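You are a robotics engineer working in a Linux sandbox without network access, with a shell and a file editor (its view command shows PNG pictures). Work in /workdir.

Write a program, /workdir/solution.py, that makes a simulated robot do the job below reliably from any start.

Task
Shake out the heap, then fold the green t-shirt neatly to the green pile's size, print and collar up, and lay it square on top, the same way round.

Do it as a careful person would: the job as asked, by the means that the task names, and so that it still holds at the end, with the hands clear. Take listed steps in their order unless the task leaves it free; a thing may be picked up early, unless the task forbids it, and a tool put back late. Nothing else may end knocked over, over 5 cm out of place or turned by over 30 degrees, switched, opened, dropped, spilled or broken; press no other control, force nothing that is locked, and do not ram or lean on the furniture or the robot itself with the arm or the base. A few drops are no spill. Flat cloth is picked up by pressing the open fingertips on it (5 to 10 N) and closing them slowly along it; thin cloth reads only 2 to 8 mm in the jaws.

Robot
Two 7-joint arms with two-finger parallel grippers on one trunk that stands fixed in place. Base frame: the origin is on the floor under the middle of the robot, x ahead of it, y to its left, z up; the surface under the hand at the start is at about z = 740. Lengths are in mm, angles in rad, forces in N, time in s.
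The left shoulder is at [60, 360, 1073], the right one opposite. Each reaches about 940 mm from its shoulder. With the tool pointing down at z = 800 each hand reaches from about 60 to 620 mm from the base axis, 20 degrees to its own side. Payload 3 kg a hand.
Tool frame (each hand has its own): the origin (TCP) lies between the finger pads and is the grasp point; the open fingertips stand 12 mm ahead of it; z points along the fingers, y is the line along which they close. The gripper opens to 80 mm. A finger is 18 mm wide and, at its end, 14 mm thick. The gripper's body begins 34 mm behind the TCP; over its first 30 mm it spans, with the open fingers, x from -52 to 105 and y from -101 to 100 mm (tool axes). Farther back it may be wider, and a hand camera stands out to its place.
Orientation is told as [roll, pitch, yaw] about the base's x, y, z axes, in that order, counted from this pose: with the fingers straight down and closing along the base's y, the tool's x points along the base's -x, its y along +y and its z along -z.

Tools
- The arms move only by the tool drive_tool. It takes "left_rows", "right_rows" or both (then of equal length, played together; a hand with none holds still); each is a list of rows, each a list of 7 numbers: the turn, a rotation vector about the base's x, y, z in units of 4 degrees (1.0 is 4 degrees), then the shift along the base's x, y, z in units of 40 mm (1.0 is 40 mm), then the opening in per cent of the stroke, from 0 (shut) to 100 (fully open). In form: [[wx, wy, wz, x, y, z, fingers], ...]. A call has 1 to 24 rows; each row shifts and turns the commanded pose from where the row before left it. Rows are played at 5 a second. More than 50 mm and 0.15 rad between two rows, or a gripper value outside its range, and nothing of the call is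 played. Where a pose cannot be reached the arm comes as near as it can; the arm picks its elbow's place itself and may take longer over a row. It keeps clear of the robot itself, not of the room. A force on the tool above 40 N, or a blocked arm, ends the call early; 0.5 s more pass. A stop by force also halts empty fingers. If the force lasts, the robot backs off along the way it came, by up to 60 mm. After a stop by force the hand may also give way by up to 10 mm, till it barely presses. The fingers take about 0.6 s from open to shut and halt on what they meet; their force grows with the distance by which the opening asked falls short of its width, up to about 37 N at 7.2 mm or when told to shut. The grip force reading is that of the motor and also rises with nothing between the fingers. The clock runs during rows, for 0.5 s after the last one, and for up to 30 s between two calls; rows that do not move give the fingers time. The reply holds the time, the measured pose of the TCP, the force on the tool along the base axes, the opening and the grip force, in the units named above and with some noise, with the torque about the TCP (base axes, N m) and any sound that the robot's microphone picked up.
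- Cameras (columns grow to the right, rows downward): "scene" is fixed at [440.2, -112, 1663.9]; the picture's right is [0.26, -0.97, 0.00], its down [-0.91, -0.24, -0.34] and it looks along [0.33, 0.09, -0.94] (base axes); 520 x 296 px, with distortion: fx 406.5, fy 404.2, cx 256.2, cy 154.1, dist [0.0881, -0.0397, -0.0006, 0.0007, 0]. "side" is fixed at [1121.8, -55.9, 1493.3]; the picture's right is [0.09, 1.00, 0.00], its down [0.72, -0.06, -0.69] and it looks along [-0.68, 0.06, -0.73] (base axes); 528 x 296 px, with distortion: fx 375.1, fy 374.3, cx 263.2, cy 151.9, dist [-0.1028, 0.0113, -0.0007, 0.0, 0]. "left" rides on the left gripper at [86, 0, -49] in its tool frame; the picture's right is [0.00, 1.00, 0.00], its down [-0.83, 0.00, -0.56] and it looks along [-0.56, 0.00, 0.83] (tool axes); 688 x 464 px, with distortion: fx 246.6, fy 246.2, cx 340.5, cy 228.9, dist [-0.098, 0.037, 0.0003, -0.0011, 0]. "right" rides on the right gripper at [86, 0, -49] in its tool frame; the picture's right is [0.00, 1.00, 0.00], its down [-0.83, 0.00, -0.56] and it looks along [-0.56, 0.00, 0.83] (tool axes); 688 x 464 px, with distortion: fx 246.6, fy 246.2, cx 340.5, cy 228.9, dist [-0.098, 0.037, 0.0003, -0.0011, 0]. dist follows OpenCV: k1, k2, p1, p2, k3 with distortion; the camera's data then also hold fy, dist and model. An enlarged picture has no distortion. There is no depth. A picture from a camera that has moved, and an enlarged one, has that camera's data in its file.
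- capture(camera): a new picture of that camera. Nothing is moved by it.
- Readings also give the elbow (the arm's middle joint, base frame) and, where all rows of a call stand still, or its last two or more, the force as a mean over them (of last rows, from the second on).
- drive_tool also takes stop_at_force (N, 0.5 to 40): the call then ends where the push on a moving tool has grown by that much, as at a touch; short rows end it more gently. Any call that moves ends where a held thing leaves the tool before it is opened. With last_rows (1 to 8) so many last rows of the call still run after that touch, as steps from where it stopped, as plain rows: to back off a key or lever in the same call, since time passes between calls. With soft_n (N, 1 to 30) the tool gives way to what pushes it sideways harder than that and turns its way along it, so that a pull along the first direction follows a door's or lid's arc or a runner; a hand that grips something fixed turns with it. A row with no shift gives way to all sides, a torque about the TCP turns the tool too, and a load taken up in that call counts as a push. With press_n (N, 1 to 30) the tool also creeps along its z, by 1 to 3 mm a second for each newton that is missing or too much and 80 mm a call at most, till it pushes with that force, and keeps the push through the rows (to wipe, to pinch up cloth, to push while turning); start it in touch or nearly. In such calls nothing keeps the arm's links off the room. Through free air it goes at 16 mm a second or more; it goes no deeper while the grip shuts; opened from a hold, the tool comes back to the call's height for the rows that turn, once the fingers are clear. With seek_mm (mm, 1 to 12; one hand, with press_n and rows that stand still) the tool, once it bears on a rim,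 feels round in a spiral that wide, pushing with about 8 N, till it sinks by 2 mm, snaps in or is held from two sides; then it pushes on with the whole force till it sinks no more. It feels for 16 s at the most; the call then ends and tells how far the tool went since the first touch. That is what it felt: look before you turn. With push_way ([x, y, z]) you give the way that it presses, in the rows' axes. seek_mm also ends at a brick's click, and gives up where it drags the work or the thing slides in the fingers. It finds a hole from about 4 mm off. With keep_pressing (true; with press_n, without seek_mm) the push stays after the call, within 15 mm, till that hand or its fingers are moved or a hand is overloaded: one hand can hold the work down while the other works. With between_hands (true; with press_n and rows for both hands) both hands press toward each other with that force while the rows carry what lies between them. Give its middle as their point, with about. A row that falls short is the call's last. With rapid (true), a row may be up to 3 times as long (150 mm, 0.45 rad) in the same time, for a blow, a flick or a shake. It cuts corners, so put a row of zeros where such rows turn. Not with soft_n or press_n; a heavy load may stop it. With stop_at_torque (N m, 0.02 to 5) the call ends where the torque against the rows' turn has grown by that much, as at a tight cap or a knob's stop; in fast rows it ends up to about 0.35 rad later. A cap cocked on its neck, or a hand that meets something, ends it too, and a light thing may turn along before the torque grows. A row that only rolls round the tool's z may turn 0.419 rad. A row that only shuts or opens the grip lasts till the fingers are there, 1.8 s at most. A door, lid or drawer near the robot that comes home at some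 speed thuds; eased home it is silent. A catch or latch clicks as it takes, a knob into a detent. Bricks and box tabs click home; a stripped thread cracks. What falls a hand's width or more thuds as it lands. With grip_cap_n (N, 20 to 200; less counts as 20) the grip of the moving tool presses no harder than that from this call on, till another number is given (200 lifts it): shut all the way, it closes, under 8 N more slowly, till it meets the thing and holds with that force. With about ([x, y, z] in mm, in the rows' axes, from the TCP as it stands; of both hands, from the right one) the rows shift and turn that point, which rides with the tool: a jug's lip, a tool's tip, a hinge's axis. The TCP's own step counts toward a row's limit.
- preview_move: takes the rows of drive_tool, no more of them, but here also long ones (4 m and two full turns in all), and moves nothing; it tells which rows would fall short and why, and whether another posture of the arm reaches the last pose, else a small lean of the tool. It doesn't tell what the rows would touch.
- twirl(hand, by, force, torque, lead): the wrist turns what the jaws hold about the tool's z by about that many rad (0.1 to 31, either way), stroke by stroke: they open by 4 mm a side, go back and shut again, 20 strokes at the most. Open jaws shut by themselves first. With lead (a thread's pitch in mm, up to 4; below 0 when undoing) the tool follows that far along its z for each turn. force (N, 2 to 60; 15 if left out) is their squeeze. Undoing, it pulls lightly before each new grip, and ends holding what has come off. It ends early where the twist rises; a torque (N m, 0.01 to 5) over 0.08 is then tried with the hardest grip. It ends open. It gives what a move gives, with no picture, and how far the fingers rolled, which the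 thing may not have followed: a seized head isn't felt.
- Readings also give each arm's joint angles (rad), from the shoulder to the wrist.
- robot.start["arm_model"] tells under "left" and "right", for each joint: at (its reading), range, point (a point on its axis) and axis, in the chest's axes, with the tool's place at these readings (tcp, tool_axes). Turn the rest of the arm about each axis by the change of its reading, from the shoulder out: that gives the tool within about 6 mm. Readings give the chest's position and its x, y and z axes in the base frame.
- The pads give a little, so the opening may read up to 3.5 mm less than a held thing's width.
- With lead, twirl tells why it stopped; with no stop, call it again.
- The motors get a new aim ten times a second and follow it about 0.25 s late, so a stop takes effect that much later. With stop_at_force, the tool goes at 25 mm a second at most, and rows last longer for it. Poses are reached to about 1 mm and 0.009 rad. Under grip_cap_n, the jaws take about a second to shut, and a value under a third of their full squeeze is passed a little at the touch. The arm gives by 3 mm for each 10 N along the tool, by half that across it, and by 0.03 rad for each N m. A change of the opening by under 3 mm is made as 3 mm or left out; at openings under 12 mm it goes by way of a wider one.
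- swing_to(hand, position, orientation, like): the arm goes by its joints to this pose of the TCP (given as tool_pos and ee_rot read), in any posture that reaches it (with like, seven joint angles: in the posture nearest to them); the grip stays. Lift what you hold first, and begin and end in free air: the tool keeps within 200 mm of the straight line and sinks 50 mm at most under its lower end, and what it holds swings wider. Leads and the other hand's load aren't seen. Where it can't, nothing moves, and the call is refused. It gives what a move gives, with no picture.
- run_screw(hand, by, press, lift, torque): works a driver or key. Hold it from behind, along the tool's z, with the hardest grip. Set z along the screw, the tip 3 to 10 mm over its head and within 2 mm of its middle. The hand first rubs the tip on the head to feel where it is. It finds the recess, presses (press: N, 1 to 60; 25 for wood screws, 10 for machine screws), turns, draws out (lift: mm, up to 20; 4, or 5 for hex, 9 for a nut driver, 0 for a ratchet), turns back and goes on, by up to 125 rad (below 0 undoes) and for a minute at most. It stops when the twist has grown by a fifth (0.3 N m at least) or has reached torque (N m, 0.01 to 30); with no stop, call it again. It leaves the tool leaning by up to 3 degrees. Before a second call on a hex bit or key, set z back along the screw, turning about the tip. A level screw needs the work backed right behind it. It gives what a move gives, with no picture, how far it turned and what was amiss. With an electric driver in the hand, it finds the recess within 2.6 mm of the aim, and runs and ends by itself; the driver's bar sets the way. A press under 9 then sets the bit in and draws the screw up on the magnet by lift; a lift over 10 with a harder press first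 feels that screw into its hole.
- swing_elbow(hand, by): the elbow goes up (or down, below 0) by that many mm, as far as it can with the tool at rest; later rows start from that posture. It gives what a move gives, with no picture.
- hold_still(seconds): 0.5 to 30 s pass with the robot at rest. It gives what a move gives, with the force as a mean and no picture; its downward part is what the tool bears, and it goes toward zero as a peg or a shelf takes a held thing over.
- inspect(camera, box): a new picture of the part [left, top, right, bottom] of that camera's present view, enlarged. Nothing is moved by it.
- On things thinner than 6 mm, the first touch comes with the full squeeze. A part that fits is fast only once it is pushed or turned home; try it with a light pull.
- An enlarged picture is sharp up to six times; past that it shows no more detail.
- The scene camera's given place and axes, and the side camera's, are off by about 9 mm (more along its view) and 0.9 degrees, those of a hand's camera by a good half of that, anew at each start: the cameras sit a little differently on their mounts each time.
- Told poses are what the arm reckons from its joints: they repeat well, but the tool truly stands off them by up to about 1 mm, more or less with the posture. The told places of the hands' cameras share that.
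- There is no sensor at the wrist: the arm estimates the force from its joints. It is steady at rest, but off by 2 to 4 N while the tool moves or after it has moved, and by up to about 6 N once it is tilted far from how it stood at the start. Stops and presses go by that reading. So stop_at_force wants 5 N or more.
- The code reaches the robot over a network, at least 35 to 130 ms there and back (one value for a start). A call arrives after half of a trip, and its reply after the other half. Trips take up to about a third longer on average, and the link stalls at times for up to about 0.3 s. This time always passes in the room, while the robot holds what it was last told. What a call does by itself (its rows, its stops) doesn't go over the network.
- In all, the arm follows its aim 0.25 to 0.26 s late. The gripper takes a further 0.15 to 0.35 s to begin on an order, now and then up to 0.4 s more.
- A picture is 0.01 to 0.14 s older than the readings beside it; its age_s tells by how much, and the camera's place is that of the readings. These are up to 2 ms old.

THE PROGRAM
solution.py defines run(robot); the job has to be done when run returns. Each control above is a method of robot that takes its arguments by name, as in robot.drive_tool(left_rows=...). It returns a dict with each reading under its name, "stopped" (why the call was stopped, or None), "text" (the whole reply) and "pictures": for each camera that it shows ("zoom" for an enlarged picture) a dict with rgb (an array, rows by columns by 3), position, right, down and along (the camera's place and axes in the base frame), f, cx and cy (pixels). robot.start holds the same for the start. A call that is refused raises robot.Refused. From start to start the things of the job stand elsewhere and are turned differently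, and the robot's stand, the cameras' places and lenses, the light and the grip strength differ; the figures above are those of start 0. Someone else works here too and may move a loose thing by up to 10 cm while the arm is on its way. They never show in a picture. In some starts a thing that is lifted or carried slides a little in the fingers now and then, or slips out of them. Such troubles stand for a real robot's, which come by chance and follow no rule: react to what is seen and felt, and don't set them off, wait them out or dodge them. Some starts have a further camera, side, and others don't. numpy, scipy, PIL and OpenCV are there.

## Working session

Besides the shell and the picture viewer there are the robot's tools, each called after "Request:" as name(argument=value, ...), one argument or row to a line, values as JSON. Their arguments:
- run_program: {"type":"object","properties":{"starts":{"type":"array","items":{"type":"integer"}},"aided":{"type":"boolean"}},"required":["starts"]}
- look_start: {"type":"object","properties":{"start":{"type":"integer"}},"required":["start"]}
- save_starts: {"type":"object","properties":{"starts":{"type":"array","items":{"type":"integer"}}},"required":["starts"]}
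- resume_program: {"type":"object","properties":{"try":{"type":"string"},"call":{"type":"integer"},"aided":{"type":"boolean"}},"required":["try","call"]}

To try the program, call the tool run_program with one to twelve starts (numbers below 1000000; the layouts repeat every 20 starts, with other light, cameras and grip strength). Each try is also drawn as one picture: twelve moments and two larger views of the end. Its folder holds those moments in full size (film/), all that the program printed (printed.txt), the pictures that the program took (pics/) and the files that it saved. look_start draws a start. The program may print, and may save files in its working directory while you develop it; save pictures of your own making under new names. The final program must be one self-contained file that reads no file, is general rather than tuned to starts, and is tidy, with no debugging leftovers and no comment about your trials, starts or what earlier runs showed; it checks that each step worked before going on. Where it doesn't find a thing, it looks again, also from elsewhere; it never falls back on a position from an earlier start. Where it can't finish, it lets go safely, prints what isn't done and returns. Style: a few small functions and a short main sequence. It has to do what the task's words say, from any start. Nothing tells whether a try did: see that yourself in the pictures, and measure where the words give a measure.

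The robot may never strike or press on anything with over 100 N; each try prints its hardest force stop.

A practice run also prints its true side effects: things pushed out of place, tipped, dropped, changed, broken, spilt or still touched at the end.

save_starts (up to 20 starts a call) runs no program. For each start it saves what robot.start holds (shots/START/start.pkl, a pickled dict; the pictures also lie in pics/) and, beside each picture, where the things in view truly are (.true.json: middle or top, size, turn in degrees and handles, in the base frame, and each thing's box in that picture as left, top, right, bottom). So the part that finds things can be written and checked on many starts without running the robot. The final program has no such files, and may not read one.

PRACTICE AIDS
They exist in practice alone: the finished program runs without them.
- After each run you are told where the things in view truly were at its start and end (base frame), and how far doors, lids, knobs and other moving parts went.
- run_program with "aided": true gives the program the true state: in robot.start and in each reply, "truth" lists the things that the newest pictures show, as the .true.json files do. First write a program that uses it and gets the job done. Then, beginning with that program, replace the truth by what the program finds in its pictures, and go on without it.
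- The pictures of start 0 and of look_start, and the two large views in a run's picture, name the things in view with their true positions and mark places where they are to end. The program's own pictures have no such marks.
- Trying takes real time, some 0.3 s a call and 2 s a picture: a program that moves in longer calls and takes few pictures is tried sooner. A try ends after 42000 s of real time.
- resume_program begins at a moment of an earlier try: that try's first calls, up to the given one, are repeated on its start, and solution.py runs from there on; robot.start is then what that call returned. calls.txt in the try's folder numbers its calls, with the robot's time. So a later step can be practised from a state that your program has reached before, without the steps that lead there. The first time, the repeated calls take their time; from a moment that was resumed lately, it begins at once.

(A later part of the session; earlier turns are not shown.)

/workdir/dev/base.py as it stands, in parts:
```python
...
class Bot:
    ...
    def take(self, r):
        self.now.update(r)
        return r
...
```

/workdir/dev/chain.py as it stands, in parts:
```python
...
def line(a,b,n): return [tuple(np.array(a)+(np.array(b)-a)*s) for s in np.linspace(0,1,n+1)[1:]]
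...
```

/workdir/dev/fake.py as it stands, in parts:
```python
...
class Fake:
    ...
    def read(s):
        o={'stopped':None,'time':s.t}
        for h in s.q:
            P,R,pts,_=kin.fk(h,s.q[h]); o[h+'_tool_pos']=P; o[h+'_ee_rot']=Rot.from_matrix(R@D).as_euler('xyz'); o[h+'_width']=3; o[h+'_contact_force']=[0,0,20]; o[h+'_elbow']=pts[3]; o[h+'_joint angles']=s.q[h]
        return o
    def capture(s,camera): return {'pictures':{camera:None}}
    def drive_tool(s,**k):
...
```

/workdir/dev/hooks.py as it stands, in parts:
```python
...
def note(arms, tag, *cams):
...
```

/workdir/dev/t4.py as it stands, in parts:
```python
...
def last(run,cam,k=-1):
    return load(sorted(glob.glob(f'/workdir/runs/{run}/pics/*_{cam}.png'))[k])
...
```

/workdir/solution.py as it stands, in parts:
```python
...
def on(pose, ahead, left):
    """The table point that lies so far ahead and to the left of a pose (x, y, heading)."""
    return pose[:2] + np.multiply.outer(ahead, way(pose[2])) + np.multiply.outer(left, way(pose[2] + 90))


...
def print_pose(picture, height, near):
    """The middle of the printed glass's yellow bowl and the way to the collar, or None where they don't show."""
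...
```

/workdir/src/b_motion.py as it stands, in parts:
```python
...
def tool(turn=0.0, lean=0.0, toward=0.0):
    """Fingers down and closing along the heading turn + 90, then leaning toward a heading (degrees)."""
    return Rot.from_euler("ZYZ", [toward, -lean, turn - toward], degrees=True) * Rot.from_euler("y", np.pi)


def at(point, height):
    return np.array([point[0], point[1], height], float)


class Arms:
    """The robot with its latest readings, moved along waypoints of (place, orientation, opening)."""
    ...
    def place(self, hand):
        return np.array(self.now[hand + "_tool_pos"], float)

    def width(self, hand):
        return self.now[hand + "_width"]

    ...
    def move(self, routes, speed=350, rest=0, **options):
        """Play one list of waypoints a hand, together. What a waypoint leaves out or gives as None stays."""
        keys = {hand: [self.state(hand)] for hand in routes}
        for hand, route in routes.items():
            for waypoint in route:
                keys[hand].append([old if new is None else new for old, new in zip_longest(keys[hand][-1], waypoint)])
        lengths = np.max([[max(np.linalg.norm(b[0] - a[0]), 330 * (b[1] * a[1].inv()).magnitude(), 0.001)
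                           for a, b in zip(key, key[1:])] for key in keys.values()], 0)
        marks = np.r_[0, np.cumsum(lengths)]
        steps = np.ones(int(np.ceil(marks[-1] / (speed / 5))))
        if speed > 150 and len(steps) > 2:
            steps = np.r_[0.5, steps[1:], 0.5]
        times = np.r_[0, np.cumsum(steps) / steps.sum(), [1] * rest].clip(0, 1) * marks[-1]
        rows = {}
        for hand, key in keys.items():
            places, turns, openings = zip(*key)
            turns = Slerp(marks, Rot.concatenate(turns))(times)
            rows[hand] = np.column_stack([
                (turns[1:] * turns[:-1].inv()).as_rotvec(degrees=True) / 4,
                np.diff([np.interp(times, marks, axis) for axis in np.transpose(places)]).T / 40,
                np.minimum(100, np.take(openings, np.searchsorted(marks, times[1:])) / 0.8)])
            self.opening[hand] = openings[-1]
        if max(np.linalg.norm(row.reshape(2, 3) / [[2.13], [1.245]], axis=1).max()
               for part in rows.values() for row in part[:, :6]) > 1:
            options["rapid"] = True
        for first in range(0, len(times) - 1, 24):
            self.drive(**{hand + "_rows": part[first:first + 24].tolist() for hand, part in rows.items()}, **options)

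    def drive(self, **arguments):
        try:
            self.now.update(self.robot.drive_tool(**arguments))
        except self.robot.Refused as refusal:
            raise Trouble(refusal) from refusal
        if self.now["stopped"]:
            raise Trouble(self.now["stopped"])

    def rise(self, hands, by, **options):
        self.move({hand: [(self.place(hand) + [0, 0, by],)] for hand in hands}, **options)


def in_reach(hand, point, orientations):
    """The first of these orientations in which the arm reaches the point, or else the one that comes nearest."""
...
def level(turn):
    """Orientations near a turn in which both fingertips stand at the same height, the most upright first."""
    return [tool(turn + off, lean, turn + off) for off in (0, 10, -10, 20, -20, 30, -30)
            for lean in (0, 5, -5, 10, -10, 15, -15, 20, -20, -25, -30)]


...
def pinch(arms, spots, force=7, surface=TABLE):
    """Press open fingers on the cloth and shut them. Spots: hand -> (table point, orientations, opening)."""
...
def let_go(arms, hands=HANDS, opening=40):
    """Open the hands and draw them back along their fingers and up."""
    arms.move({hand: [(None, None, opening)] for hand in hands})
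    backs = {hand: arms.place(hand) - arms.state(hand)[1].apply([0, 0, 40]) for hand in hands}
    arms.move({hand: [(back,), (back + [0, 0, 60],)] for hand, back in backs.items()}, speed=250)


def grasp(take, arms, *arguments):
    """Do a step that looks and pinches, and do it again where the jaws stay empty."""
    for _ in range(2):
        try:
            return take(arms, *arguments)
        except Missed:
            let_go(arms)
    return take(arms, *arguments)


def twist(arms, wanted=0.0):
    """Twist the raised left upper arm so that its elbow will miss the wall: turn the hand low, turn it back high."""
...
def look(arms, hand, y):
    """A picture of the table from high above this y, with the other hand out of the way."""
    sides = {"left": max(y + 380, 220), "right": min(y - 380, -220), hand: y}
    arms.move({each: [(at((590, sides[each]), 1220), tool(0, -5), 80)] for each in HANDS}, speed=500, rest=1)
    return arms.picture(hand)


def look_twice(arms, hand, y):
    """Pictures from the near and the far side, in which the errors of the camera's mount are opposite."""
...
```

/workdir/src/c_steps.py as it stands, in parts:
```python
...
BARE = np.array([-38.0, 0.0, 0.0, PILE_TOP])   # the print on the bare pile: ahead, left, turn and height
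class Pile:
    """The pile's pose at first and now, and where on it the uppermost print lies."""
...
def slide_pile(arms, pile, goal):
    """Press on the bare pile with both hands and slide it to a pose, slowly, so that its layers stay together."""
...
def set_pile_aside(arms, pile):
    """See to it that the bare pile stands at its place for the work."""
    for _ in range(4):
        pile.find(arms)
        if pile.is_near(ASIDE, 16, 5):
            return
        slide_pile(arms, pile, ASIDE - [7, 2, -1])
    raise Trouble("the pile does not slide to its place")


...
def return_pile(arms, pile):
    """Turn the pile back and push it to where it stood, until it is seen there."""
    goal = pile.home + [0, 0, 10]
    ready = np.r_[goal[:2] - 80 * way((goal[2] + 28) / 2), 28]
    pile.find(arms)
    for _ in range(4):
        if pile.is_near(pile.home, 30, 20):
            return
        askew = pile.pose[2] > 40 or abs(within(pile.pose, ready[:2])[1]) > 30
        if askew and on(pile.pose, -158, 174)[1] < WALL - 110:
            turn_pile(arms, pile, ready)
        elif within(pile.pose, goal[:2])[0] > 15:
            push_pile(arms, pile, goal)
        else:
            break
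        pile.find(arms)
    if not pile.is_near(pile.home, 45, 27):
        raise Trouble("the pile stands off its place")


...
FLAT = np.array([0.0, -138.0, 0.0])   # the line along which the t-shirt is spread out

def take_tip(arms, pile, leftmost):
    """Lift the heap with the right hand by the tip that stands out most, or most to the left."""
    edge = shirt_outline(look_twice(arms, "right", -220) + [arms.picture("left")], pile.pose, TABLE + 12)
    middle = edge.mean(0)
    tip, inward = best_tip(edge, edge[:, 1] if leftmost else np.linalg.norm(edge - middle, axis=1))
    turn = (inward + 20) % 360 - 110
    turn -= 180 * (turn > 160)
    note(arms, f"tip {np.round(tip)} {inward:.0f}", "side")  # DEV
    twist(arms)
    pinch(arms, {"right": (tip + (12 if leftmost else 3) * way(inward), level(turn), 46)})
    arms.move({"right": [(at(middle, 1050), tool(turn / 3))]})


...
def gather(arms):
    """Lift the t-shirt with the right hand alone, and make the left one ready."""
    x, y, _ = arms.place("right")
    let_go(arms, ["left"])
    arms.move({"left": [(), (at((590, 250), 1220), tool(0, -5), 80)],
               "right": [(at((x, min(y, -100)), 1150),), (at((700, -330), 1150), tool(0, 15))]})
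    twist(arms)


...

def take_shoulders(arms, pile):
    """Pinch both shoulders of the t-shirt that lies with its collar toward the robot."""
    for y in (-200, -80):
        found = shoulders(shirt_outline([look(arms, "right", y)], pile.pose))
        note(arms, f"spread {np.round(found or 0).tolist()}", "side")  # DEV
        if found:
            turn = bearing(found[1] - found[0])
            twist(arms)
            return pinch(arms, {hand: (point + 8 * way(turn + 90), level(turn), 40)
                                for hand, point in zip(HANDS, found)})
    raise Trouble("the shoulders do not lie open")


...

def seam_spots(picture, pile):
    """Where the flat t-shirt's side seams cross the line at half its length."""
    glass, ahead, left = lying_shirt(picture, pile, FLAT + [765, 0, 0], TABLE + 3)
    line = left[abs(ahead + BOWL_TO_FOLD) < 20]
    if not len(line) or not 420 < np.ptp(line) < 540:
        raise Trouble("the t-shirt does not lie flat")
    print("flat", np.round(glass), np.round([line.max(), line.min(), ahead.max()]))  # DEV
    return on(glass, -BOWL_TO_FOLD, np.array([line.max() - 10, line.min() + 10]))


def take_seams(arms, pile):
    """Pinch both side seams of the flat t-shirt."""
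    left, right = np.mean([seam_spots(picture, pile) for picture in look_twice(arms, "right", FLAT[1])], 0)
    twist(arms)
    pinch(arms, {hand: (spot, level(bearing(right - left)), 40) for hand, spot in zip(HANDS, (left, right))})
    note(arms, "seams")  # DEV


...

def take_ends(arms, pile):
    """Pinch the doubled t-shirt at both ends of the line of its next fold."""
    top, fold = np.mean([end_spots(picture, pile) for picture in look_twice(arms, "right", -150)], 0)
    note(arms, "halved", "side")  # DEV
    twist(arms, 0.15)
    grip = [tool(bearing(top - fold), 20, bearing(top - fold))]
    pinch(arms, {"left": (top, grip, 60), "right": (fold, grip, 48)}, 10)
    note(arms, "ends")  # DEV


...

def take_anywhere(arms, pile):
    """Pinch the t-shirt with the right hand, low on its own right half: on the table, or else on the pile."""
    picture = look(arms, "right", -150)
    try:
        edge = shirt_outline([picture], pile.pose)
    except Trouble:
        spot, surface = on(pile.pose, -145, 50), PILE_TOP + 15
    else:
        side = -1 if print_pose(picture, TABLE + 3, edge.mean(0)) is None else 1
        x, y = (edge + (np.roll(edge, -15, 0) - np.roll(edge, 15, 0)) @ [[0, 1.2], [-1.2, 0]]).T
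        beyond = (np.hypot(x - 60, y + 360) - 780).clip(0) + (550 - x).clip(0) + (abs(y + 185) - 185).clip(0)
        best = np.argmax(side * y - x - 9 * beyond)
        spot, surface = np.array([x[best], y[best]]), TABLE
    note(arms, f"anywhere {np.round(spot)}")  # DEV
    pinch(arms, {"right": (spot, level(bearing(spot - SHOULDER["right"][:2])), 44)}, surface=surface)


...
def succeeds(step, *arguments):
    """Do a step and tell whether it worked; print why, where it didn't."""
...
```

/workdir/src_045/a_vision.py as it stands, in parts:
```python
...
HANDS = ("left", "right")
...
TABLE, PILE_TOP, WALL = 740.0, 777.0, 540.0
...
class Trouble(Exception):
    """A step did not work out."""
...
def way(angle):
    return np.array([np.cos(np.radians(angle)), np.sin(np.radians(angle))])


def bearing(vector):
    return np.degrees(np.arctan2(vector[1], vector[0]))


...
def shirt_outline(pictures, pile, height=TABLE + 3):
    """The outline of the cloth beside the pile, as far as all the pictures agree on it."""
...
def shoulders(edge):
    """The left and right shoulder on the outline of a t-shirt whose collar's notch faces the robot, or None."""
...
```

View /workdir/dev/v.png

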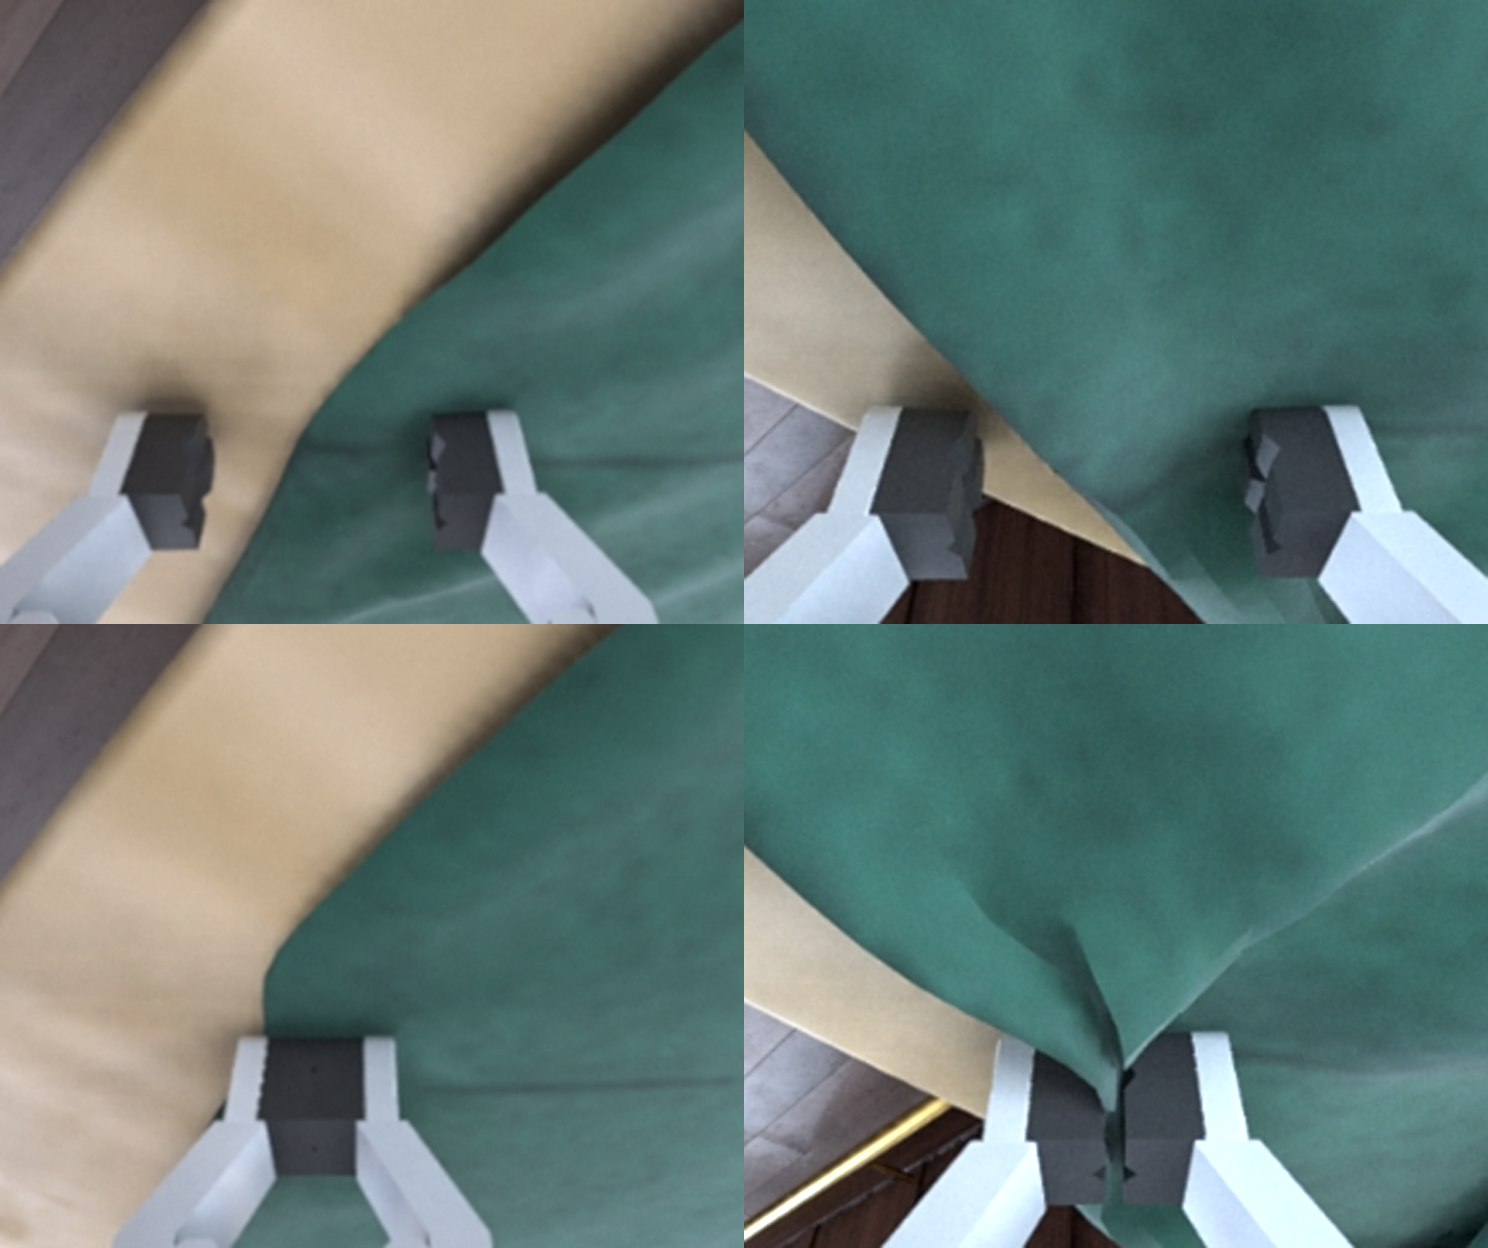

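```bash
cd /workdir; grep -ln "swing_to\|swing_elbow" dev/*.py runs/*/solution.py | head -20; grep -h "swing_to\|swing_elbow" dev/*.py runs/*/solution.py | sort | uniq -c | sort -rn | head; cat dev/kin.py; for r in 110 101 114; do echo; cat runs/070_start$r/calls.txt | awk '{printf "%s:%s%s ", $1,int($2),substr($4,1,1)=="c"?"c":""}'; done
```

```text
runs/031_start0/solution.py
runs/031_start1/solution.py
runs/031_start2/solution.py
runs/031_start3/solution.py
runs/032_start0/solution.py
runs/032_start1/solution.py
runs/032_start18/solution.py
      4         if k == 2: arms.now.update(robot.swing_to(hand="left", position=arms.place("left").tolist(), orientation=list(arms.now["left_ee_rot"]), like=list(robot.start["left_joint angles"])))
      4         if k == 1: arms.now.update(robot.swing_elbow(hand="left", by=100))
      3         arms.now.update(arms.robot.swing_elbow(hand="left", by=100))
import pickle, numpy as np
from scipy.spatial.transform import Rotation as Rot
from scipy.optimize import least_squares
import sys; sys.path.insert(0,'/workdir/dev')
from base import rpy, frame
S=pickle.load(open('/workdir/shots/0/start.pkl','rb'))
M=S['arm_model']; CH=np.array([0,0,1073.])
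def rod(a,t):
    K=np.array([[0,-a[2],a[1]],[a[2],0,-a[0]],[-a[1],a[0],0]])
    return np.eye(3)+np.sin(t)*K+(1-np.cos(t))*K@K
def fk(h,q):
    m=M[h]; R=np.eye(3); t=CH.copy(); pts=[]; axs=[]
    for a,p,q0,qi in zip(m['axis'],m['point'],m['at'],q):
        a=np.array(a);a=a/np.linalg.norm(a);p=np.array(p)
        pts.append(R@p+t); axs.append(R@a)
        Ri=rod(a,qi-q0)
        t=t+R@(p-Ri@p); R=R@Ri
    return R@np.array(m['tcp'])+t, R@np.array(m['tool_axes']).T, np.array(pts), np.array(axs)
def ik(h,p,R,q0=None,it=60):
    m=M[h]; lo,hi=np.array(m['range']).T
    q=np.array(m['at'] if q0 is None else q0,float)
    for _ in range(it):
        P,Q,pts,ax=fk(h,q)
        e=np.r_[(np.array(p)-P)/300,Rot.from_matrix(R@Q.T).as_rotvec()]
        if np.abs(e).max()<1e-3: break
        J=np.vstack([np.cross(ax,P-pts).T/300,ax.T])
        free=np.ones(7,bool)
        for _ in range(3):
            Jf=J*free
            dq=Jf.T@np.linalg.solve(Jf@Jf.T+1e-3*np.eye(6),e)
            bad=((q<=lo+1e-6)&(dq<0))|((q>=hi-1e-6)&(dq>0))
            if not bad.any(): break
            free&=~bad
        dq*=min(1,0.3/np.abs(dq).max())
        q=np.clip(q+dq,lo,hi)
    P,Q,pts,ax=fk(h,q)
    return q,np.linalg.norm(P-p),np.degrees(Rot.from_matrix(R@Q.T).magnitude()),pts
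def track(h,poses,q0=None,show=True):
    q=np.array(M[h]['at'] if q0 is None else q0)
    for p,R in poses:
        P,Q,_,_=fk(h,q); w=Rot.from_matrix(R@Q.T).as_rotvec(); worst=0; ym=-1e9
        for s in np.linspace(0,1,13)[1:]:
            q,e,a,pts=ik(h,P+(np.array(p)-P)*s,Rot.from_rotvec(w*s).as_matrix()@Q,q,25)
            worst=max(worst,e); ym=max(ym,pts[:,1].max())
        if show: print(h,np.round(p),'err %.0f/%.0f worst %.0f'%(e,a,worst),'q',np.round(q,2),'elbow',np.round(pts[3]),'wrist',np.round(pts[4]),'ymax %.0f'%ym)
    return q
if __name__=='__main__':
    print(fk('left',[0.127, -0.524, 0.019, 2.257, 0.01, 1.405, 0.143])[:1])
    track('left',[([450,300,1200],rpy()),([566.6, 336.4, 1122.6],rpy(-10,51,42))])
    for h,sg in (('left',1),('right',-1)):
        sh=np.array([60,360*sg,0])
        for z,tilt in [(850,90),(850,70),(850,50),(1000,90),(1200,90),(1400,90),(1600,90),(1750,90),(1500,45),(1600,60)]:
            p=np.array([480,-50,z]); d=(p-sh)*[1,1,0]; d=d/np.linalg.norm(d)
            t=np.radians(tilt)
            R=frame(d*np.sin(t)+[0,0,-np.cos(t)],np.cross([0,0,1],d))
            print(z,tilt,end=' '); track(h,[(p,R)])

1:1 2:1c 3:4 4:4c 5:6 6:9 7:10 8:12 9:13 10:14 11:15 12:21 13:26 14:31 15:32 16:34 17:34c 18:37 19:37c 20:39 21:44 22:46 23:48 24:49 25:50 26:51 27:52 28:56 29:57 30:60 31:60c 32:62 33:63c 34:65 35:66 36:66c 37:69 38:69c 39:72 40:72c 41:75 42:79 43:80 44:81 45:83 46:85 47:89 48:89c 49:90 50:90c 51:92 52:96 53:96c 54:98 55:99 56:100 57:102 58:103 59:106 60:110 61:112 62:113 63:115 64:115c 65:116 66:118 67:120 68:120c 69:124 70:127 71:128 72:129 73:130 74:132 75:133 76:136 77:138 78:143 79:144 80:146 81:148 82:148c 83:151 84:151c 85:153 86:157 87:160 88:161 89:162 90:163 91:169 92:171 93:172 94:174 95:174c 96:177 97:177c 98:180 99:182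 100:183 101:185 102:186 103:191 104:194 105:197 106:201 107:202 108:203 109:205 110:205c 111:208 112:208c 113:211 114:212 115:212c 116:215 117:215c 118:217 119:221 120:223 121:224 122:225 123:227 124:232 125:235 126:238 127:241 128:244 129:245 130:247 131:249 132:252 133:253 134:254 135:256 136:258 137:260 138:260c 139:263 140:263c 141:265 142:267 143:267c 144:269 145:270c 146:272 147:276 148:278 149:280 150:282 151:283 152:285 153:290 154:291 155:292 156:294 157:294c 158:298 159:298c 160:300 161:304 162:306 163:308 164:309 165:311 166:312 167:314 168:314c 169:316 170:317c 171:319 
1:1 2:1c 3:4 4:4c 5:6 6:9 7:10 8:11 9:12 10:13 11:19 12:24 13:30 14:33 15:35 16:38 17:38c 18:40 19:40c 20:43 21:45 22:45c 23:48 24:48c 25:50 26:51c 27:55 28:58 29:60 30:62 31:63 32:65 33:70 34:70c 35:71 36:71c 37:73 38:77 39:77c 40:79 41:80 42:81 43:82 44:88 45:89 46:92 47:96 48:98 49:99 50:101 51:101c 52:102 53:103 54:106 55:106c 56:109 57:112 58:113 59:114 60:115 61:117 62:118 63:121 64:122 65:127 66:128 67:130 68:132 69:132c 70:135 71:135c 72:137 73:141 74:144 75:145 76:146 77:151 78:154 79:157 80:161 81:162 82:163 83:165 84:165c 85:168 86:168c 87:171 88:172 89:172c 90:174 91:174c 92:177 93:180 94:183 95:184 96:185 97:190 98:193 99:197 100:200 101:203 102:210 103:211 104:213 105:215 106:216 107:218 108:219 109:220 110:222 111:222c 112:225 113:225c 114:227 115:229 116:229c 117:231 118:231c 119:234 120:238 121:240 122:242 123:244 124:245 125:247 126:251 127:252 128:253 129:255 130:255c 131:258 132:258c 133:260 134:264 135:266 136:268 137:270 138:272 139:273 140:275 141:275c 142:277 143:277c 144:280 
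1:1 2:1c 3:4 4:4c 5:7 6:10 7:12 8:13 9:14 10:16 11:17 12:22 13:28 14:33 15:34 16:35 17:37 18:38c 19:40 20:40c 21:43 22:47 23:50 24:52 25:53 26:55 27:56 28:57 29:61 30:62 31:66 32:66c 33:68 34:68c 35:71 36:73 37:73c 38:76 39:76c 40:78 41:78c 42:82 43:85 44:88 45:89 46:91 47:93 48:95 49:99 50:99c 51:100 52:100c 53:102 54:106 55:106c 56:108 57:110 58:111 59:112 60:114 61:115 62:118 63:122 64:124 65:125 66:127 67:127c 68:129 69:130 70:132 71:133c 72:136 73:139 74:140 75:141 76:147 77:148 78:152 79:154 80:159 81:160 82:162 83:164 84:164c 85:168 86:168c 87:170 88:174 89:177 90:178 91:179 92:185 93:187 94:190 95:195 96:196 97:197 98:199 99:199c 100:202 101:202c 102:205 103:206 104:206c 105:209 106:209c 107:211 108:215 109:217 110:219 111:220 112:226 113:228 114:232 115:236 116:239 117:241 118:242 119:244 120:247 121:248 122:249 123:251 124:252 125:254 126:254c 127:257 128:257c 129:260 130:261 131:261c 132:264 133:264c 134:267 135:272 136:274 137:277 138:279 139:280 140:282 141:286 142:287 143:288 144:290 145:291c 146:293 147:293c 148:296 149:300 150:302 151:304 152:307 153:308 154:309 155:311 156:311c 157:314 158:314c 159:316 
```

```bash
cd /workdir; sed -n '/^def run/,$p' runs/031_start0/solution.py | head -50; head -30 runs/031_start2/printed.txt | cut -c1-200; cd dev; python - <<'E'
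from t4 import *
for r in ['070_start109','070_start110','070_start101','070_start114']:
    for k in (1,3,5):
        g=[print_pose(last(r,'left',k+j),777,np.array([650,300])) for j in (0,1)]
        if all(x is not None for x in g):
            g=np.mean(g,0); print(r,k,np.round(np.r_[on(g,38,0),g[2]],1))
E
```

```text
def run(robot):
    arms = Arms(robot); k = start_no()
    def reset():
        if k == 1: arms.now.update(robot.swing_elbow(hand="left", by=100))
        if k == 2: arms.now.update(robot.swing_to(hand="left", position=arms.place("left").tolist(), orientation=list(arms.now["left_ee_rot"]), like=list(robot.start["left_joint angles"])))
        say(arms, "reset")
    try:
        say(arms, "start")
        home = find_pile(arms, np.array([780, 300])); say(arms, "found")
        if k != 3: pile = move_pile(arms, home, ASIDE); say(arms, "moved")
        look_twice(arms, "right", -220); reset()
        arms.move({"right": [(at((700, -200), 1050),), (at((620, -80), 1620), tool(-20, 60, 25))],
               "left": [(), (at((620, 250), 960), tool(-80, 35, -60))]}, rest=1); say(arms, "hang")
        arms.move({"right": [(at((650, 40), 1510), tool(-20, 55, 30)), (at((650, -390), 1250), tool(-80, 35, 0))],
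               "left": [(at((560, 280), 1050), tool(-60)), (at((560, 110), 1050), tool(-40))]}, speed=280); say(arms, "drag")
        arms.move({"left": [(at((640, 0), 900), tool(-90))]}); say(arms, "pinch")
        arms.rise(["left"], 100); reset()
        line = np.array([0, -18, 0])
        carry(arms, line, 368, [(600, 1320, 25)], speed=300); say(arms, "diag")
        carry(arms, line, 368, [(480, 1250, 10), (490, 1170, 10)], speed=300); say(arms, "back")
        carry(arms, line, 368, [(800, 920, 20), (920, 900, 32)], speed=300); say(arms, "out")
    except Trouble as e:
        print("TROUBLE", e); say(arms, "end")
start t=0.0 l[ 561  265 1090] el[ 101  349 1397] q[ 0.1 -0.1  0.1  2.2  0.   1.1  0.2]
found t=6.1 l[ 590  300 1220] el[ 132  352 1392] q[ 0.1 -0.   0.   1.7  0.   1.6  0.1]
pile [630. 341.  87.]
moved t=27.6 l[ 589  299 1221] el[ 132  356 1391] q[ 0.5 -0.  -0.4  1.7 -0.   1.6  0.1]
reset t=37.2 l[ 591  221 1220] el[ 145  337 1388] q[ 0.6  0.  -0.3  1.7  0.   1.6  0.2]
hang t=40.6 l[621 250 960] el[ 181  327 1375] q[ 0.5  0.1 -0.4  2.3  1.1  0.6 -2.1]
drag t=44.9 l[ 560  109 1049] el[ 148  312 1384] q[ 0.7  0.1 -0.2  2.1  0.   1.  -0.2]
pinch t=46.8 l[640   0 900] el[ 263  220 1287] q[ 0.6  0.6 -0.1  1.7  0.1  0.9 -1.1]
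reset t=50.3 l[ 640    1 1000] el[ 308  338 1284] q[-0.2  0.7  1.   1.6 -0.6  1.2 -0.7]
diag t=53.5 l[ 600  350 1320] el[  54  277 1389] q[-0.8 -0.4  0.7  1.9  0.3  1.1 -1.8]
back t=55.2 l[ 490  350 1170] el[ -11  232 1365] q[-0.7 -0.7  0.6  2.4  0.4  1.2 -1.9]
TROUBLE stopped in row 7 (left hand): the arm was blocked; the commanded pose is now the measured one
end t=57.0 l[ 682  349 1020] el[ 189  410 1369] q[-0.9  0.2  0.9  2.1 -0.3  0.6 -1.3]
070_start109 1 [738.3 323.8  -6. ]
070_start109 3 [599.6 322.8  76.2]
070_start110 1 [745.1 265.6  10.4]
070_start110 3 [604.  320.4  70.7]
070_start110 5 [587.3 318.5  80. ]
070_start101 1 [784.1 319.8  -4.8]
070_start101 3 [594.5 321.9  78.4]
070_start114 1 [726.1 272.1   8.6]
070_start114 3 [602.5 324.7  71.7]
070_start114 5 [584.8 317.3  80.6]
```

```bash
cd /workdir; cat > dev/e18.py <<'E'
_drive = Arms.drive
def _logged(self, **k):
    try: _drive(self, **k)
    finally:
        n = self.now
        print("%.0f" % n["time"], "L", np.int32(self.place("left")), "el", np.int32(n["left_elbow"]), np.round(n["left_joint angles"], 2), "F", np.int32(n["left_contact_force"]), "R", np.int32(self.place("right")), flush=True)
Arms.drive = _logged
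def run(robot):
    arms, pile = Arms(robot), Pile()
    pile.pose = np.array([590, 320, 79.])
    print(np.round(arms.now["left_joint angles"], 2), arms.now["left_elbow"], arms.width("left"), arms.width("right"))
    succeeds(take_up, arms, pile, False)
    arms.now.update(robot.capture(camera="side")); arms.now.update(robot.capture(camera="scene"))
E
bash dev/mk.sh src/a_vision.py src/b_motion.py src/c_steps.py dev/hooks.py dev/e18.py
```

```text
(no output)
```

Request:
resume_program(
  try="070_start109",
  call=81,
  aided=true,
)

```text
start 109: the program ran to its end; ended at 155 s after 6 calls; force stops 0; side effects: staff pile was pushed out of place; staff tee is still touched; picture: runs/072_start109/film.png
truly, at the start (base frame, mm): green t-shirt middle [682.0, -188.0, 784.0], its own corners (two of the hem, then the upper outer ends) [[588.0, -195.0, 743.0], [692.0, -169.0, 742.0], [601.0, -313.0, 752.0], [613.0, -128.0, 741.0]], the middle of its top edge [791.0, -219.0, 744.0], 12% lying open; folded green t-shirt middle [735.0, 323.0, 769.0], turned -97.0 degrees; folded green t-shirt middle [738.0, 312.0, 749.0], turned -100.0 degrees
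truly, at the end (base frame, mm): green t-shirt middle [810.0, -225.0, 824.0], its own corners (two of the hem, then the upper outer ends) [[954.0, 154.0, 742.0], [717.0, -190.0, 746.0], [873.0, -372.0, 965.0], [571.0, -242.0, 749.0]], the middle of its top edge [782.0, -411.0, 917.0], 39% lying open; folded green t-shirt middle [599.0, 320.0, 749.0], turned -18.0 degrees; folded green t-shirt middle [597.0, 319.0, 769.0], turned -15.0 degrees
[ 0.55  0.85  0.24  1.68 -0.29  0.64  0.18] [298.1, 193.1, 1221.0] 0.0 2.6
146 L [ 540 -102  754] el [ 298  191 1221] [ 0.55  0.85  0.23  1.68 -0.3   0.64  0.18] F [ 0 -1  5] R [ 834 -379  754]
147 L [ 539 -102  852] el [ 271  215 1276] [ 0.51  0.65  0.29  1.74 -0.24  0.78  0.15] F [ 0 -2 -1] R [ 834 -379  754]
150 L [ 540 -102  852] el [ 272  215 1275] [ 0.51  0.66  0.28  1.74 -0.24  0.78  0.15] F [ 0 -1  0] R [ 830 -381 1091]
  MISS left [ -49. -352. -367.] [ 590.  250. 1220.]
  MISS right [130. -52. -58.] [ 700. -330. 1150.]
154 L [ 540 -102  852] el [ 279  222 1272] [ 0.45  0.67  0.35  1.73 -0.3   0.8   0.18] F [0 0 0] R [ 830 -381 1091]
twist 0.23 t=154.2 w 79.9 2.6 el 222
```

```bash
cd /workdir; grep -c MISS runs/04[345]_*/printed.txt; grep -h -B1 MISS runs/04[345]_*/printed.txt | cut -c1-110 | head -70; python - <<'E'
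s=open('/workdir/dev/e18.py').read()
open('/workdir/dev/log.py','w').write(s[:s.index('def run')])
E
cat > dev/e18.py <<'E'
def run(robot):
    arms, pile = Arms(robot), Pile()
    pile.pose = np.array([590, 320, 79.])
    def say(tag): print(tag, np.round(arms.now["left_joint angles"], 2), arms.now["left_elbow"], arms.place("left"), arms.place("right"), arms.now["stopped"])
    say("start")
    r = robot.swing_elbow(hand="left", by=200); arms.now.update(r); print(r["text"][:300]); say("swung")
    r = robot.swing_elbow(hand="left", by=200); arms.now.update(r); print(r["text"][:300]); say("swung")
    arms.move({"left": [(at((590, 220), 1220), tool(0, -5), 80)]})
    twist(arms)
E
bash dev/mk.sh src/a_vision.py src/b_motion.py src/c_steps.py dev/hooks.py dev/log.py dev/e18.py
```

```text
runs/043_start0/printed.txt:0
runs/043_start3/printed.txt:0
runs/043_start6/printed.txt:0
runs/043_start7/printed.txt:0
runs/044_start10/printed.txt:0
runs/044_start12/printed.txt:1
runs/044_start8/printed.txt:4
runs/044_start9/printed.txt:2
runs/045_start28/printed.txt:3
runs/045_start29/printed.txt:0
runs/045_start30/printed.txt:2
runs/045_start32/printed.txt:2
tip [672.  95.] -132 t=158.5 w 79.9 79.9 el 339
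  MISS right [ 6.  4. 23.] [664.  86. 760.]
--
tip [686.  87.] -115 t=460.1 w 80.0 80.0 el 338
  MISS right [ 6.  3. 22.] [681.  77. 760.]
--
Not done: the t-shirt does not lie neatly folded on the pile.
  MISS right [ -0.  -0. -80.] [ 621.  -80. 1720.]
--
twist 0.80 t=705.5 w 79.6 79.6 el 357
  MISS left [-1.  1. 91.] [398. 199. 761.]
  MISS right [ -2.   0. 100.] [743. 153. 761.]
--
fold: the left hand has lost the cloth
  MISS left [  0.   0. -40.] [ 503.   61. 1566.]
--
tip [674.  96.] -140 t=137.8 w 80.0 80.0 el 339
  MISS right [ 9. -0. 18.] [664.  88. 760.]
--
anywhere [518. 187.] t=213.1 w 79.4 79.6 el 340
  MISS left [  3. -20. 100.] [ 590.  250. 1220.]
  MISS right [-183.  517.  -56.] [ 700. -330. 1150.]
fold: stopped in row 2 (left hand): the arm was blocked (arm near the other arm); the commanded pose is now th
  MISS left [  0.   0. -12.] [ 597.  230. 1408.]
--
fold: the left hand has lost the cloth
  MISS left [  0.  -0. -37.] [ 503.   63. 1565.]
--
anywhere [ 694. -273.] t=382.0 w 79.9 79.9 el 341
  MISS right [ 2.  1. 11.] [ 694. -273.  760.]
--
fold: the left hand has lost the cloth
  MISS left [ -1.   1. -40.] [ 503.   62. 1567.]
  MISS right [ -1.  -0. -17.] [ 504. -338. 1567.]
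```

Request:
resume_program(
  try="070_start109",
  call=87,
  aided=true,
)

```text
start 109: the program ran to its end; ended at 172 s after 5 calls; force stops 0; side effects: staff pile was pushed out of place; staff tee is still touched; picture: runs/073_start109/film.png
truly, at the start (base frame, mm): green t-shirt middle [682.0, -188.0, 784.0], its own corners (two of the hem, then the upper outer ends) [[588.0, -195.0, 743.0], [692.0, -169.0, 742.0], [601.0, -313.0, 752.0], [613.0, -128.0, 741.0]], the middle of its top edge [791.0, -219.0, 744.0], 12% lying open; folded green t-shirt middle [735.0, 323.0, 769.0], turned -97.0 degrees; folded green t-shirt middle [738.0, 312.0, 749.0], turned -100.0 degrees
truly, at the end (base frame, mm): green t-shirt middle [658.0, -116.0, 1153.0], its own corners (two of the hem, then the upper outer ends) [[636.0, -121.0, 755.0], [726.0, -102.0, 917.0], [646.0, -71.0, 1409.0], [608.0, -147.0, 973.0]], the middle of its top edge [679.0, -176.0, 1343.0], 6% lying open
start [-0.84  0.36  1.11  2.38  0.21  0.23 -1.3 ] [212.2, 417.8, 1355.9] [604.7 182.9 941.5] [ 655.3 -130.2 1529.6] None
time: 160.7
left_tool_pos: [605.6, 186.2, 941.4]
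left_ee_rot: [0.162, -0.491, -1.337]
left_contact_force: [-0.1, -0.8, 0.3]
left_moment: [0.24, 0.03, -0.03]
left_width: 40.0
left_grip_force: 0.0
left_joint angles: [-0.749, 0.305, 1.038, 2.374, 0.379, 0.251, -1.429]
left_elbow: [207.1, 399.9, 1361.9]
swung [-0.75  0.3   1.04  2.37  0.38  0.25 -1.43] [207.1, 399.9, 1361.9] [605.6 186.2 941.4] [ 655.2 -128.8 1529.9] None
time: 161.8
left_tool_pos: [605.5, 186.4, 941.2]
left_ee_rot: [0.162, -0.491, -1.337]
left_contact_force: [1.3, -1.9, 1.6]
left_moment: [0.38, 0.15, -0.03]
left_width: 40.0
left_grip_force: 0.1
left_joint angles: [-0.579, 0.246, 0.885, 2.356, 0.571, 0.284, -1.567]
left_elbow: [202.0, 376.9, 1366.8]

swung [-0.58  0.25  0.88  2.36  0.57  0.28 -1.57] [202.0, 376.9, 1366.8] [605.5 186.4 941.2] [ 655.2 -128.8 1529.9] None
164 L [ 589  220 1220] el [ 145  341 1387] [-0.5   0.02  0.76  1.65  0.    1.56  0.26] F [ 0  0 -1] R [ 655 -128 1529]
168 L [ 590  219 1220] el [ 144  338 1387] [0.02 0.01 0.23 1.65 0.01 1.56 0.26] F [-1  0  0] R [ 656 -129 1529]
twist -1.27 t=168.5 w 79.9 2.6 el 339
172 L [ 589  219 1219] el [ 145  338 1387] [0.09 0.02 0.16 1.65 0.02 1.56 0.26] F [0 0 0] R [ 655 -129 1529]
twist -0.21 t=171.7 w 79.9 2.6 el 339
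```

```bash
cd /workdir/dev; python vo.py 070_start110 070_start101 070_start114; cp v.png v1.png; python vf.py 070_start110 070_start101 070_start114; python - <<'E'
import cv2,numpy as np
a,b=cv2.imread('v1.png'),cv2.imread('v.png')
b=np.hstack([b[:368,:640],b[:368,960:1600],b[368:,:640]])
a=np.hstack([a[:460],a[460:,:800]]); a=cv2.resize(a,(1920,368),interpolation=cv2.INTER_AREA)
cv2.imwrite('v.png',np.vstack([a,b]))
E
```

```text
(no output)
```

View /workdir/dev/v.png

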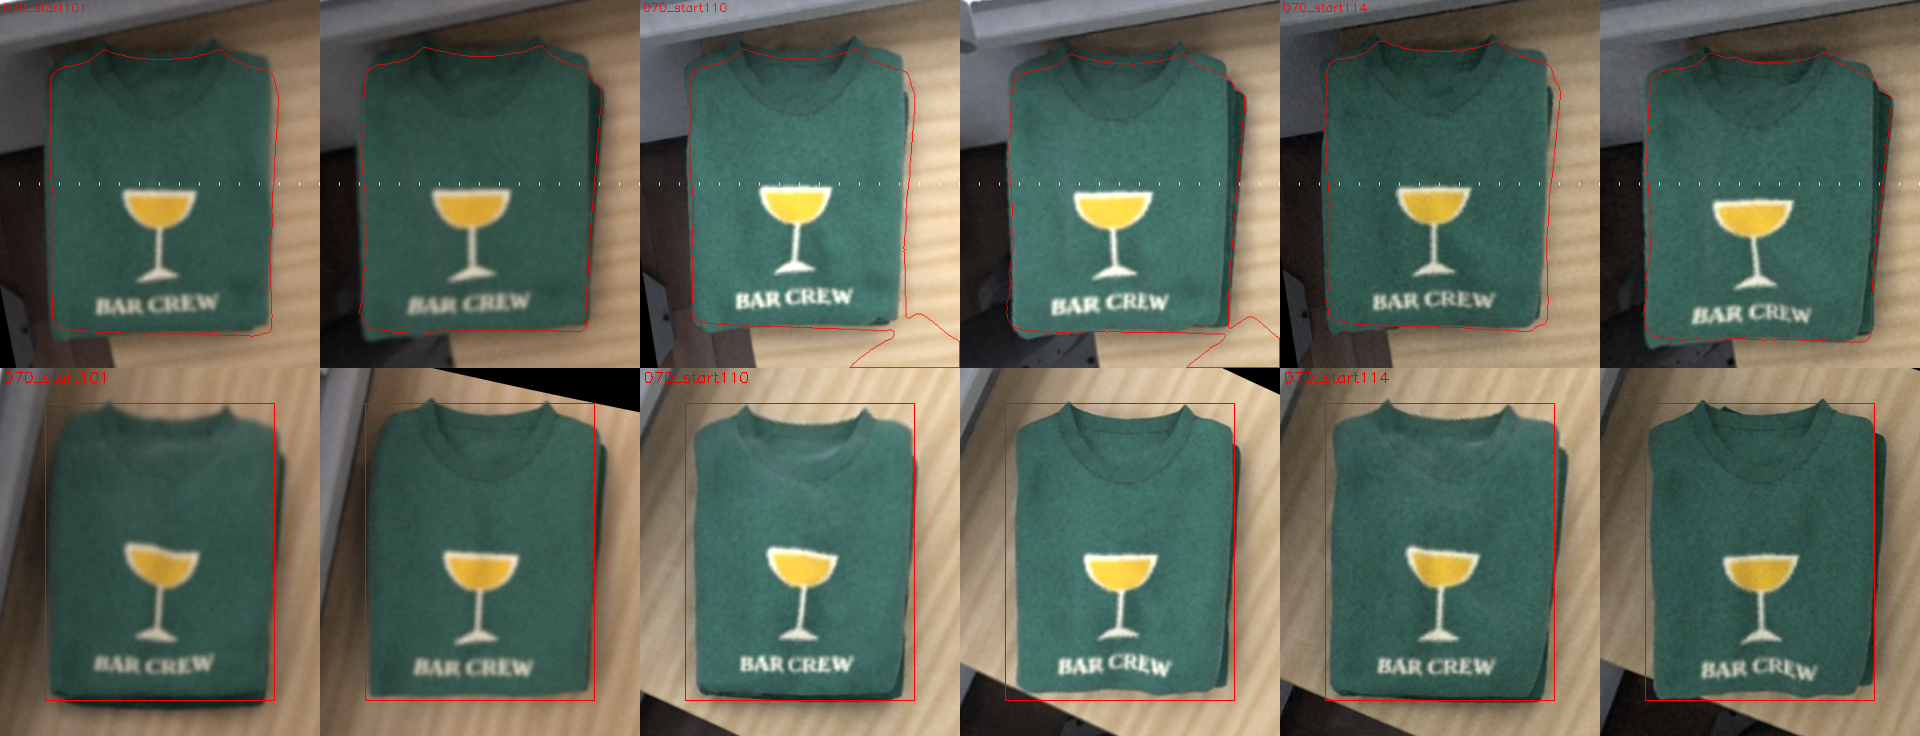

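```bash
cd /workdir; rm -rf src_070; cp -r src src_070; python - <<'E'
def rep(a,b):
    global s
    assert s.count(a)==1,(a,s.count(a)); s=s.replace(a,b)
p='src/b_motion.py'; s=open(p).read()
rep('''            self.drive(**{hand + "_rows": part[first:first + 24].tolist() for hand, part in rows.items()}, **options)
''','''            self.drive(**{hand + "_rows": part[first:first + 24].tolist() for hand, part in rows.items()}, **options)
        if any(np.linalg.norm(self.place(hand) - key[-1][0]) > 120 for hand, key in keys.items()):
            raise Trouble("a hand did not get to its place")
''')
rep('''    def drive(self, **arguments):
        try:
            self.now.update(self.robot.drive_tool(**arguments))
        except self.robot.Refused as refusal:
            raise Trouble(refusal) from refusal
        if self.now["stopped"]:
            raise Trouble(self.now["stopped"])
''','''    def drive(self, **arguments):
        """Play rows. After a stop, raise the left elbow if it leans toward the wall."""
        try:
            self.now.update(self.robot.drive_tool(**arguments))
            stop = self.now["stopped"]
            for _ in range(3):
                if stop and self.now["left_elbow"][1] > WALL - 160:
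                    self.now.update(self.robot.swing_elbow(hand="left", by=200))
        except self.robot.Refused as refusal:
            stop = refusal
        if stop:
            raise Trouble(stop)
''')
rep('''    """Do a step that looks and pinches, and do it again where the jaws stay empty."""
    for _ in range(2):
        try:
            return take(arms, *arguments)
        except Missed:
            let_go(arms)
    return take(arms, *arguments)
''','''    """Do a step that looks and pinches, and do it again with more mm of cloth where the jaws stay empty."""
    for more in (0, 8):
        try:
            return take(arms, *arguments, more)
        except Missed:
            let_go(arms)
    return take(arms, *arguments, 16)
''')
open(p,'w').write(s)
p='src/c_steps.py'; s=open(p).read()
rep('ASIDE - [7, 2, -1]','ASIDE - [10, 3, -2]')
rep('def take_tip(arms, pile, leftmost):','def take_tip(arms, pile, leftmost, more):')
rep('(tip + (12 if leftmost else 3) * way(inward), level(turn), 46)','(tip + ((12 if leftmost else 3) + more) * way(inward), level(turn), 46)')
rep('''    arms.move({"left": [(), (at((590, 250), 1220), tool(0, -5), 80)],
               "right": [(at((x, min(y, -100)), 1150),), (at((700, -330), 1150), tool(0, 15))]})
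''','''    arms.move({"left": [(), (at((590, 220), 1220), tool(0, -5), 80)],
               "right": [(at((min(x, 780), min(y, -100)), 1150), tool(0, 15)), (at((700, -330), 1150),)]})
''')
rep('''def take_shoulders(arms, pile):''','''def take_shoulders(arms, pile, more):''')
rep('''        found = shoulders(shirt_outline([look(arms, "right", y)], pile.pose))
        note(arms, f"spread {np.round(found or 0).tolist()}", "side")  # DEV
        if found:
            turn = bearing(found[1] - found[0])
            twist(arms)
            return pinch(arms, {hand: (point + 8 * way(turn + 90), level(turn), 40)
                                for hand, point in zip(HANDS, found)})
''','''        views = [shoulders(shirt_outline([picture], pile.pose)) for picture in look_twice(arms, "right", y)]
        note(arms, f"spread {[np.round(view or 0).tolist() for view in views]}", "side")  # DEV
        if any(views):
            left, right = np.mean([view for view in views if view], 0)
            turn = bearing(right - left)
            twist(arms)
            return pinch(arms, {hand: (point + (13 + more) * way(turn + 90), level(turn), 40)
                                for hand, point in zip(HANDS, (left, right))})
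''')
rep('''def seam_spots(picture, pile):
    """Where the flat t-shirt's side seams cross the line at half its length."""''','''def seam_spots(picture, pile, inside):
    """Two points on the line at half the flat t-shirt's length, so far inside its side seams."""''')
rep('[line.max() - 10, line.min() + 10]','[line.max() - inside, line.min() + inside]')
rep('def take_seams(arms, pile):','def take_seams(arms, pile, more):')
rep('''    left, right = np.mean([seam_spots(picture, pile) for picture in look_twice(arms, "right", FLAT[1])], 0)
''','''    pictures = look_twice(arms, "right", FLAT[1])
    left, right = np.mean([seam_spots(picture, pile, 13 + more) for picture in pictures], 0)
''')
rep('def take_ends(arms, pile):','def take_ends(arms, pile, more):')
rep('{"left": (top, grip, 60), "right": (fold, grip, 48)}','{"left": (top, grip, 60 + more), "right": (fold, grip, 48 + more)}')
rep('def take_anywhere(arms, pile):','def take_anywhere(arms, pile, more):')
rep('SHOULDER["right"][:2])), 44)}','SHOULDER["right"][:2])), 44 + more)}')
rep('''        if askew and on(pile.pose, -158, 174)[1] < WALL - 110:
''','''        if pile.top is BARE:
            slide_pile(arms, pile, pile.home)
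        elif askew and on(pile.pose, -158, 174)[1] < WALL - 110:
''')
open(p,'w').write(s)
E
bash dev/mk.sh src/a_vision.py src/b_motion.py src/c_steps.py dev/hooks.py; python -c "import ast;ast.parse(open('/workdir/solution.py').read())"
```

```text
(no output)
```

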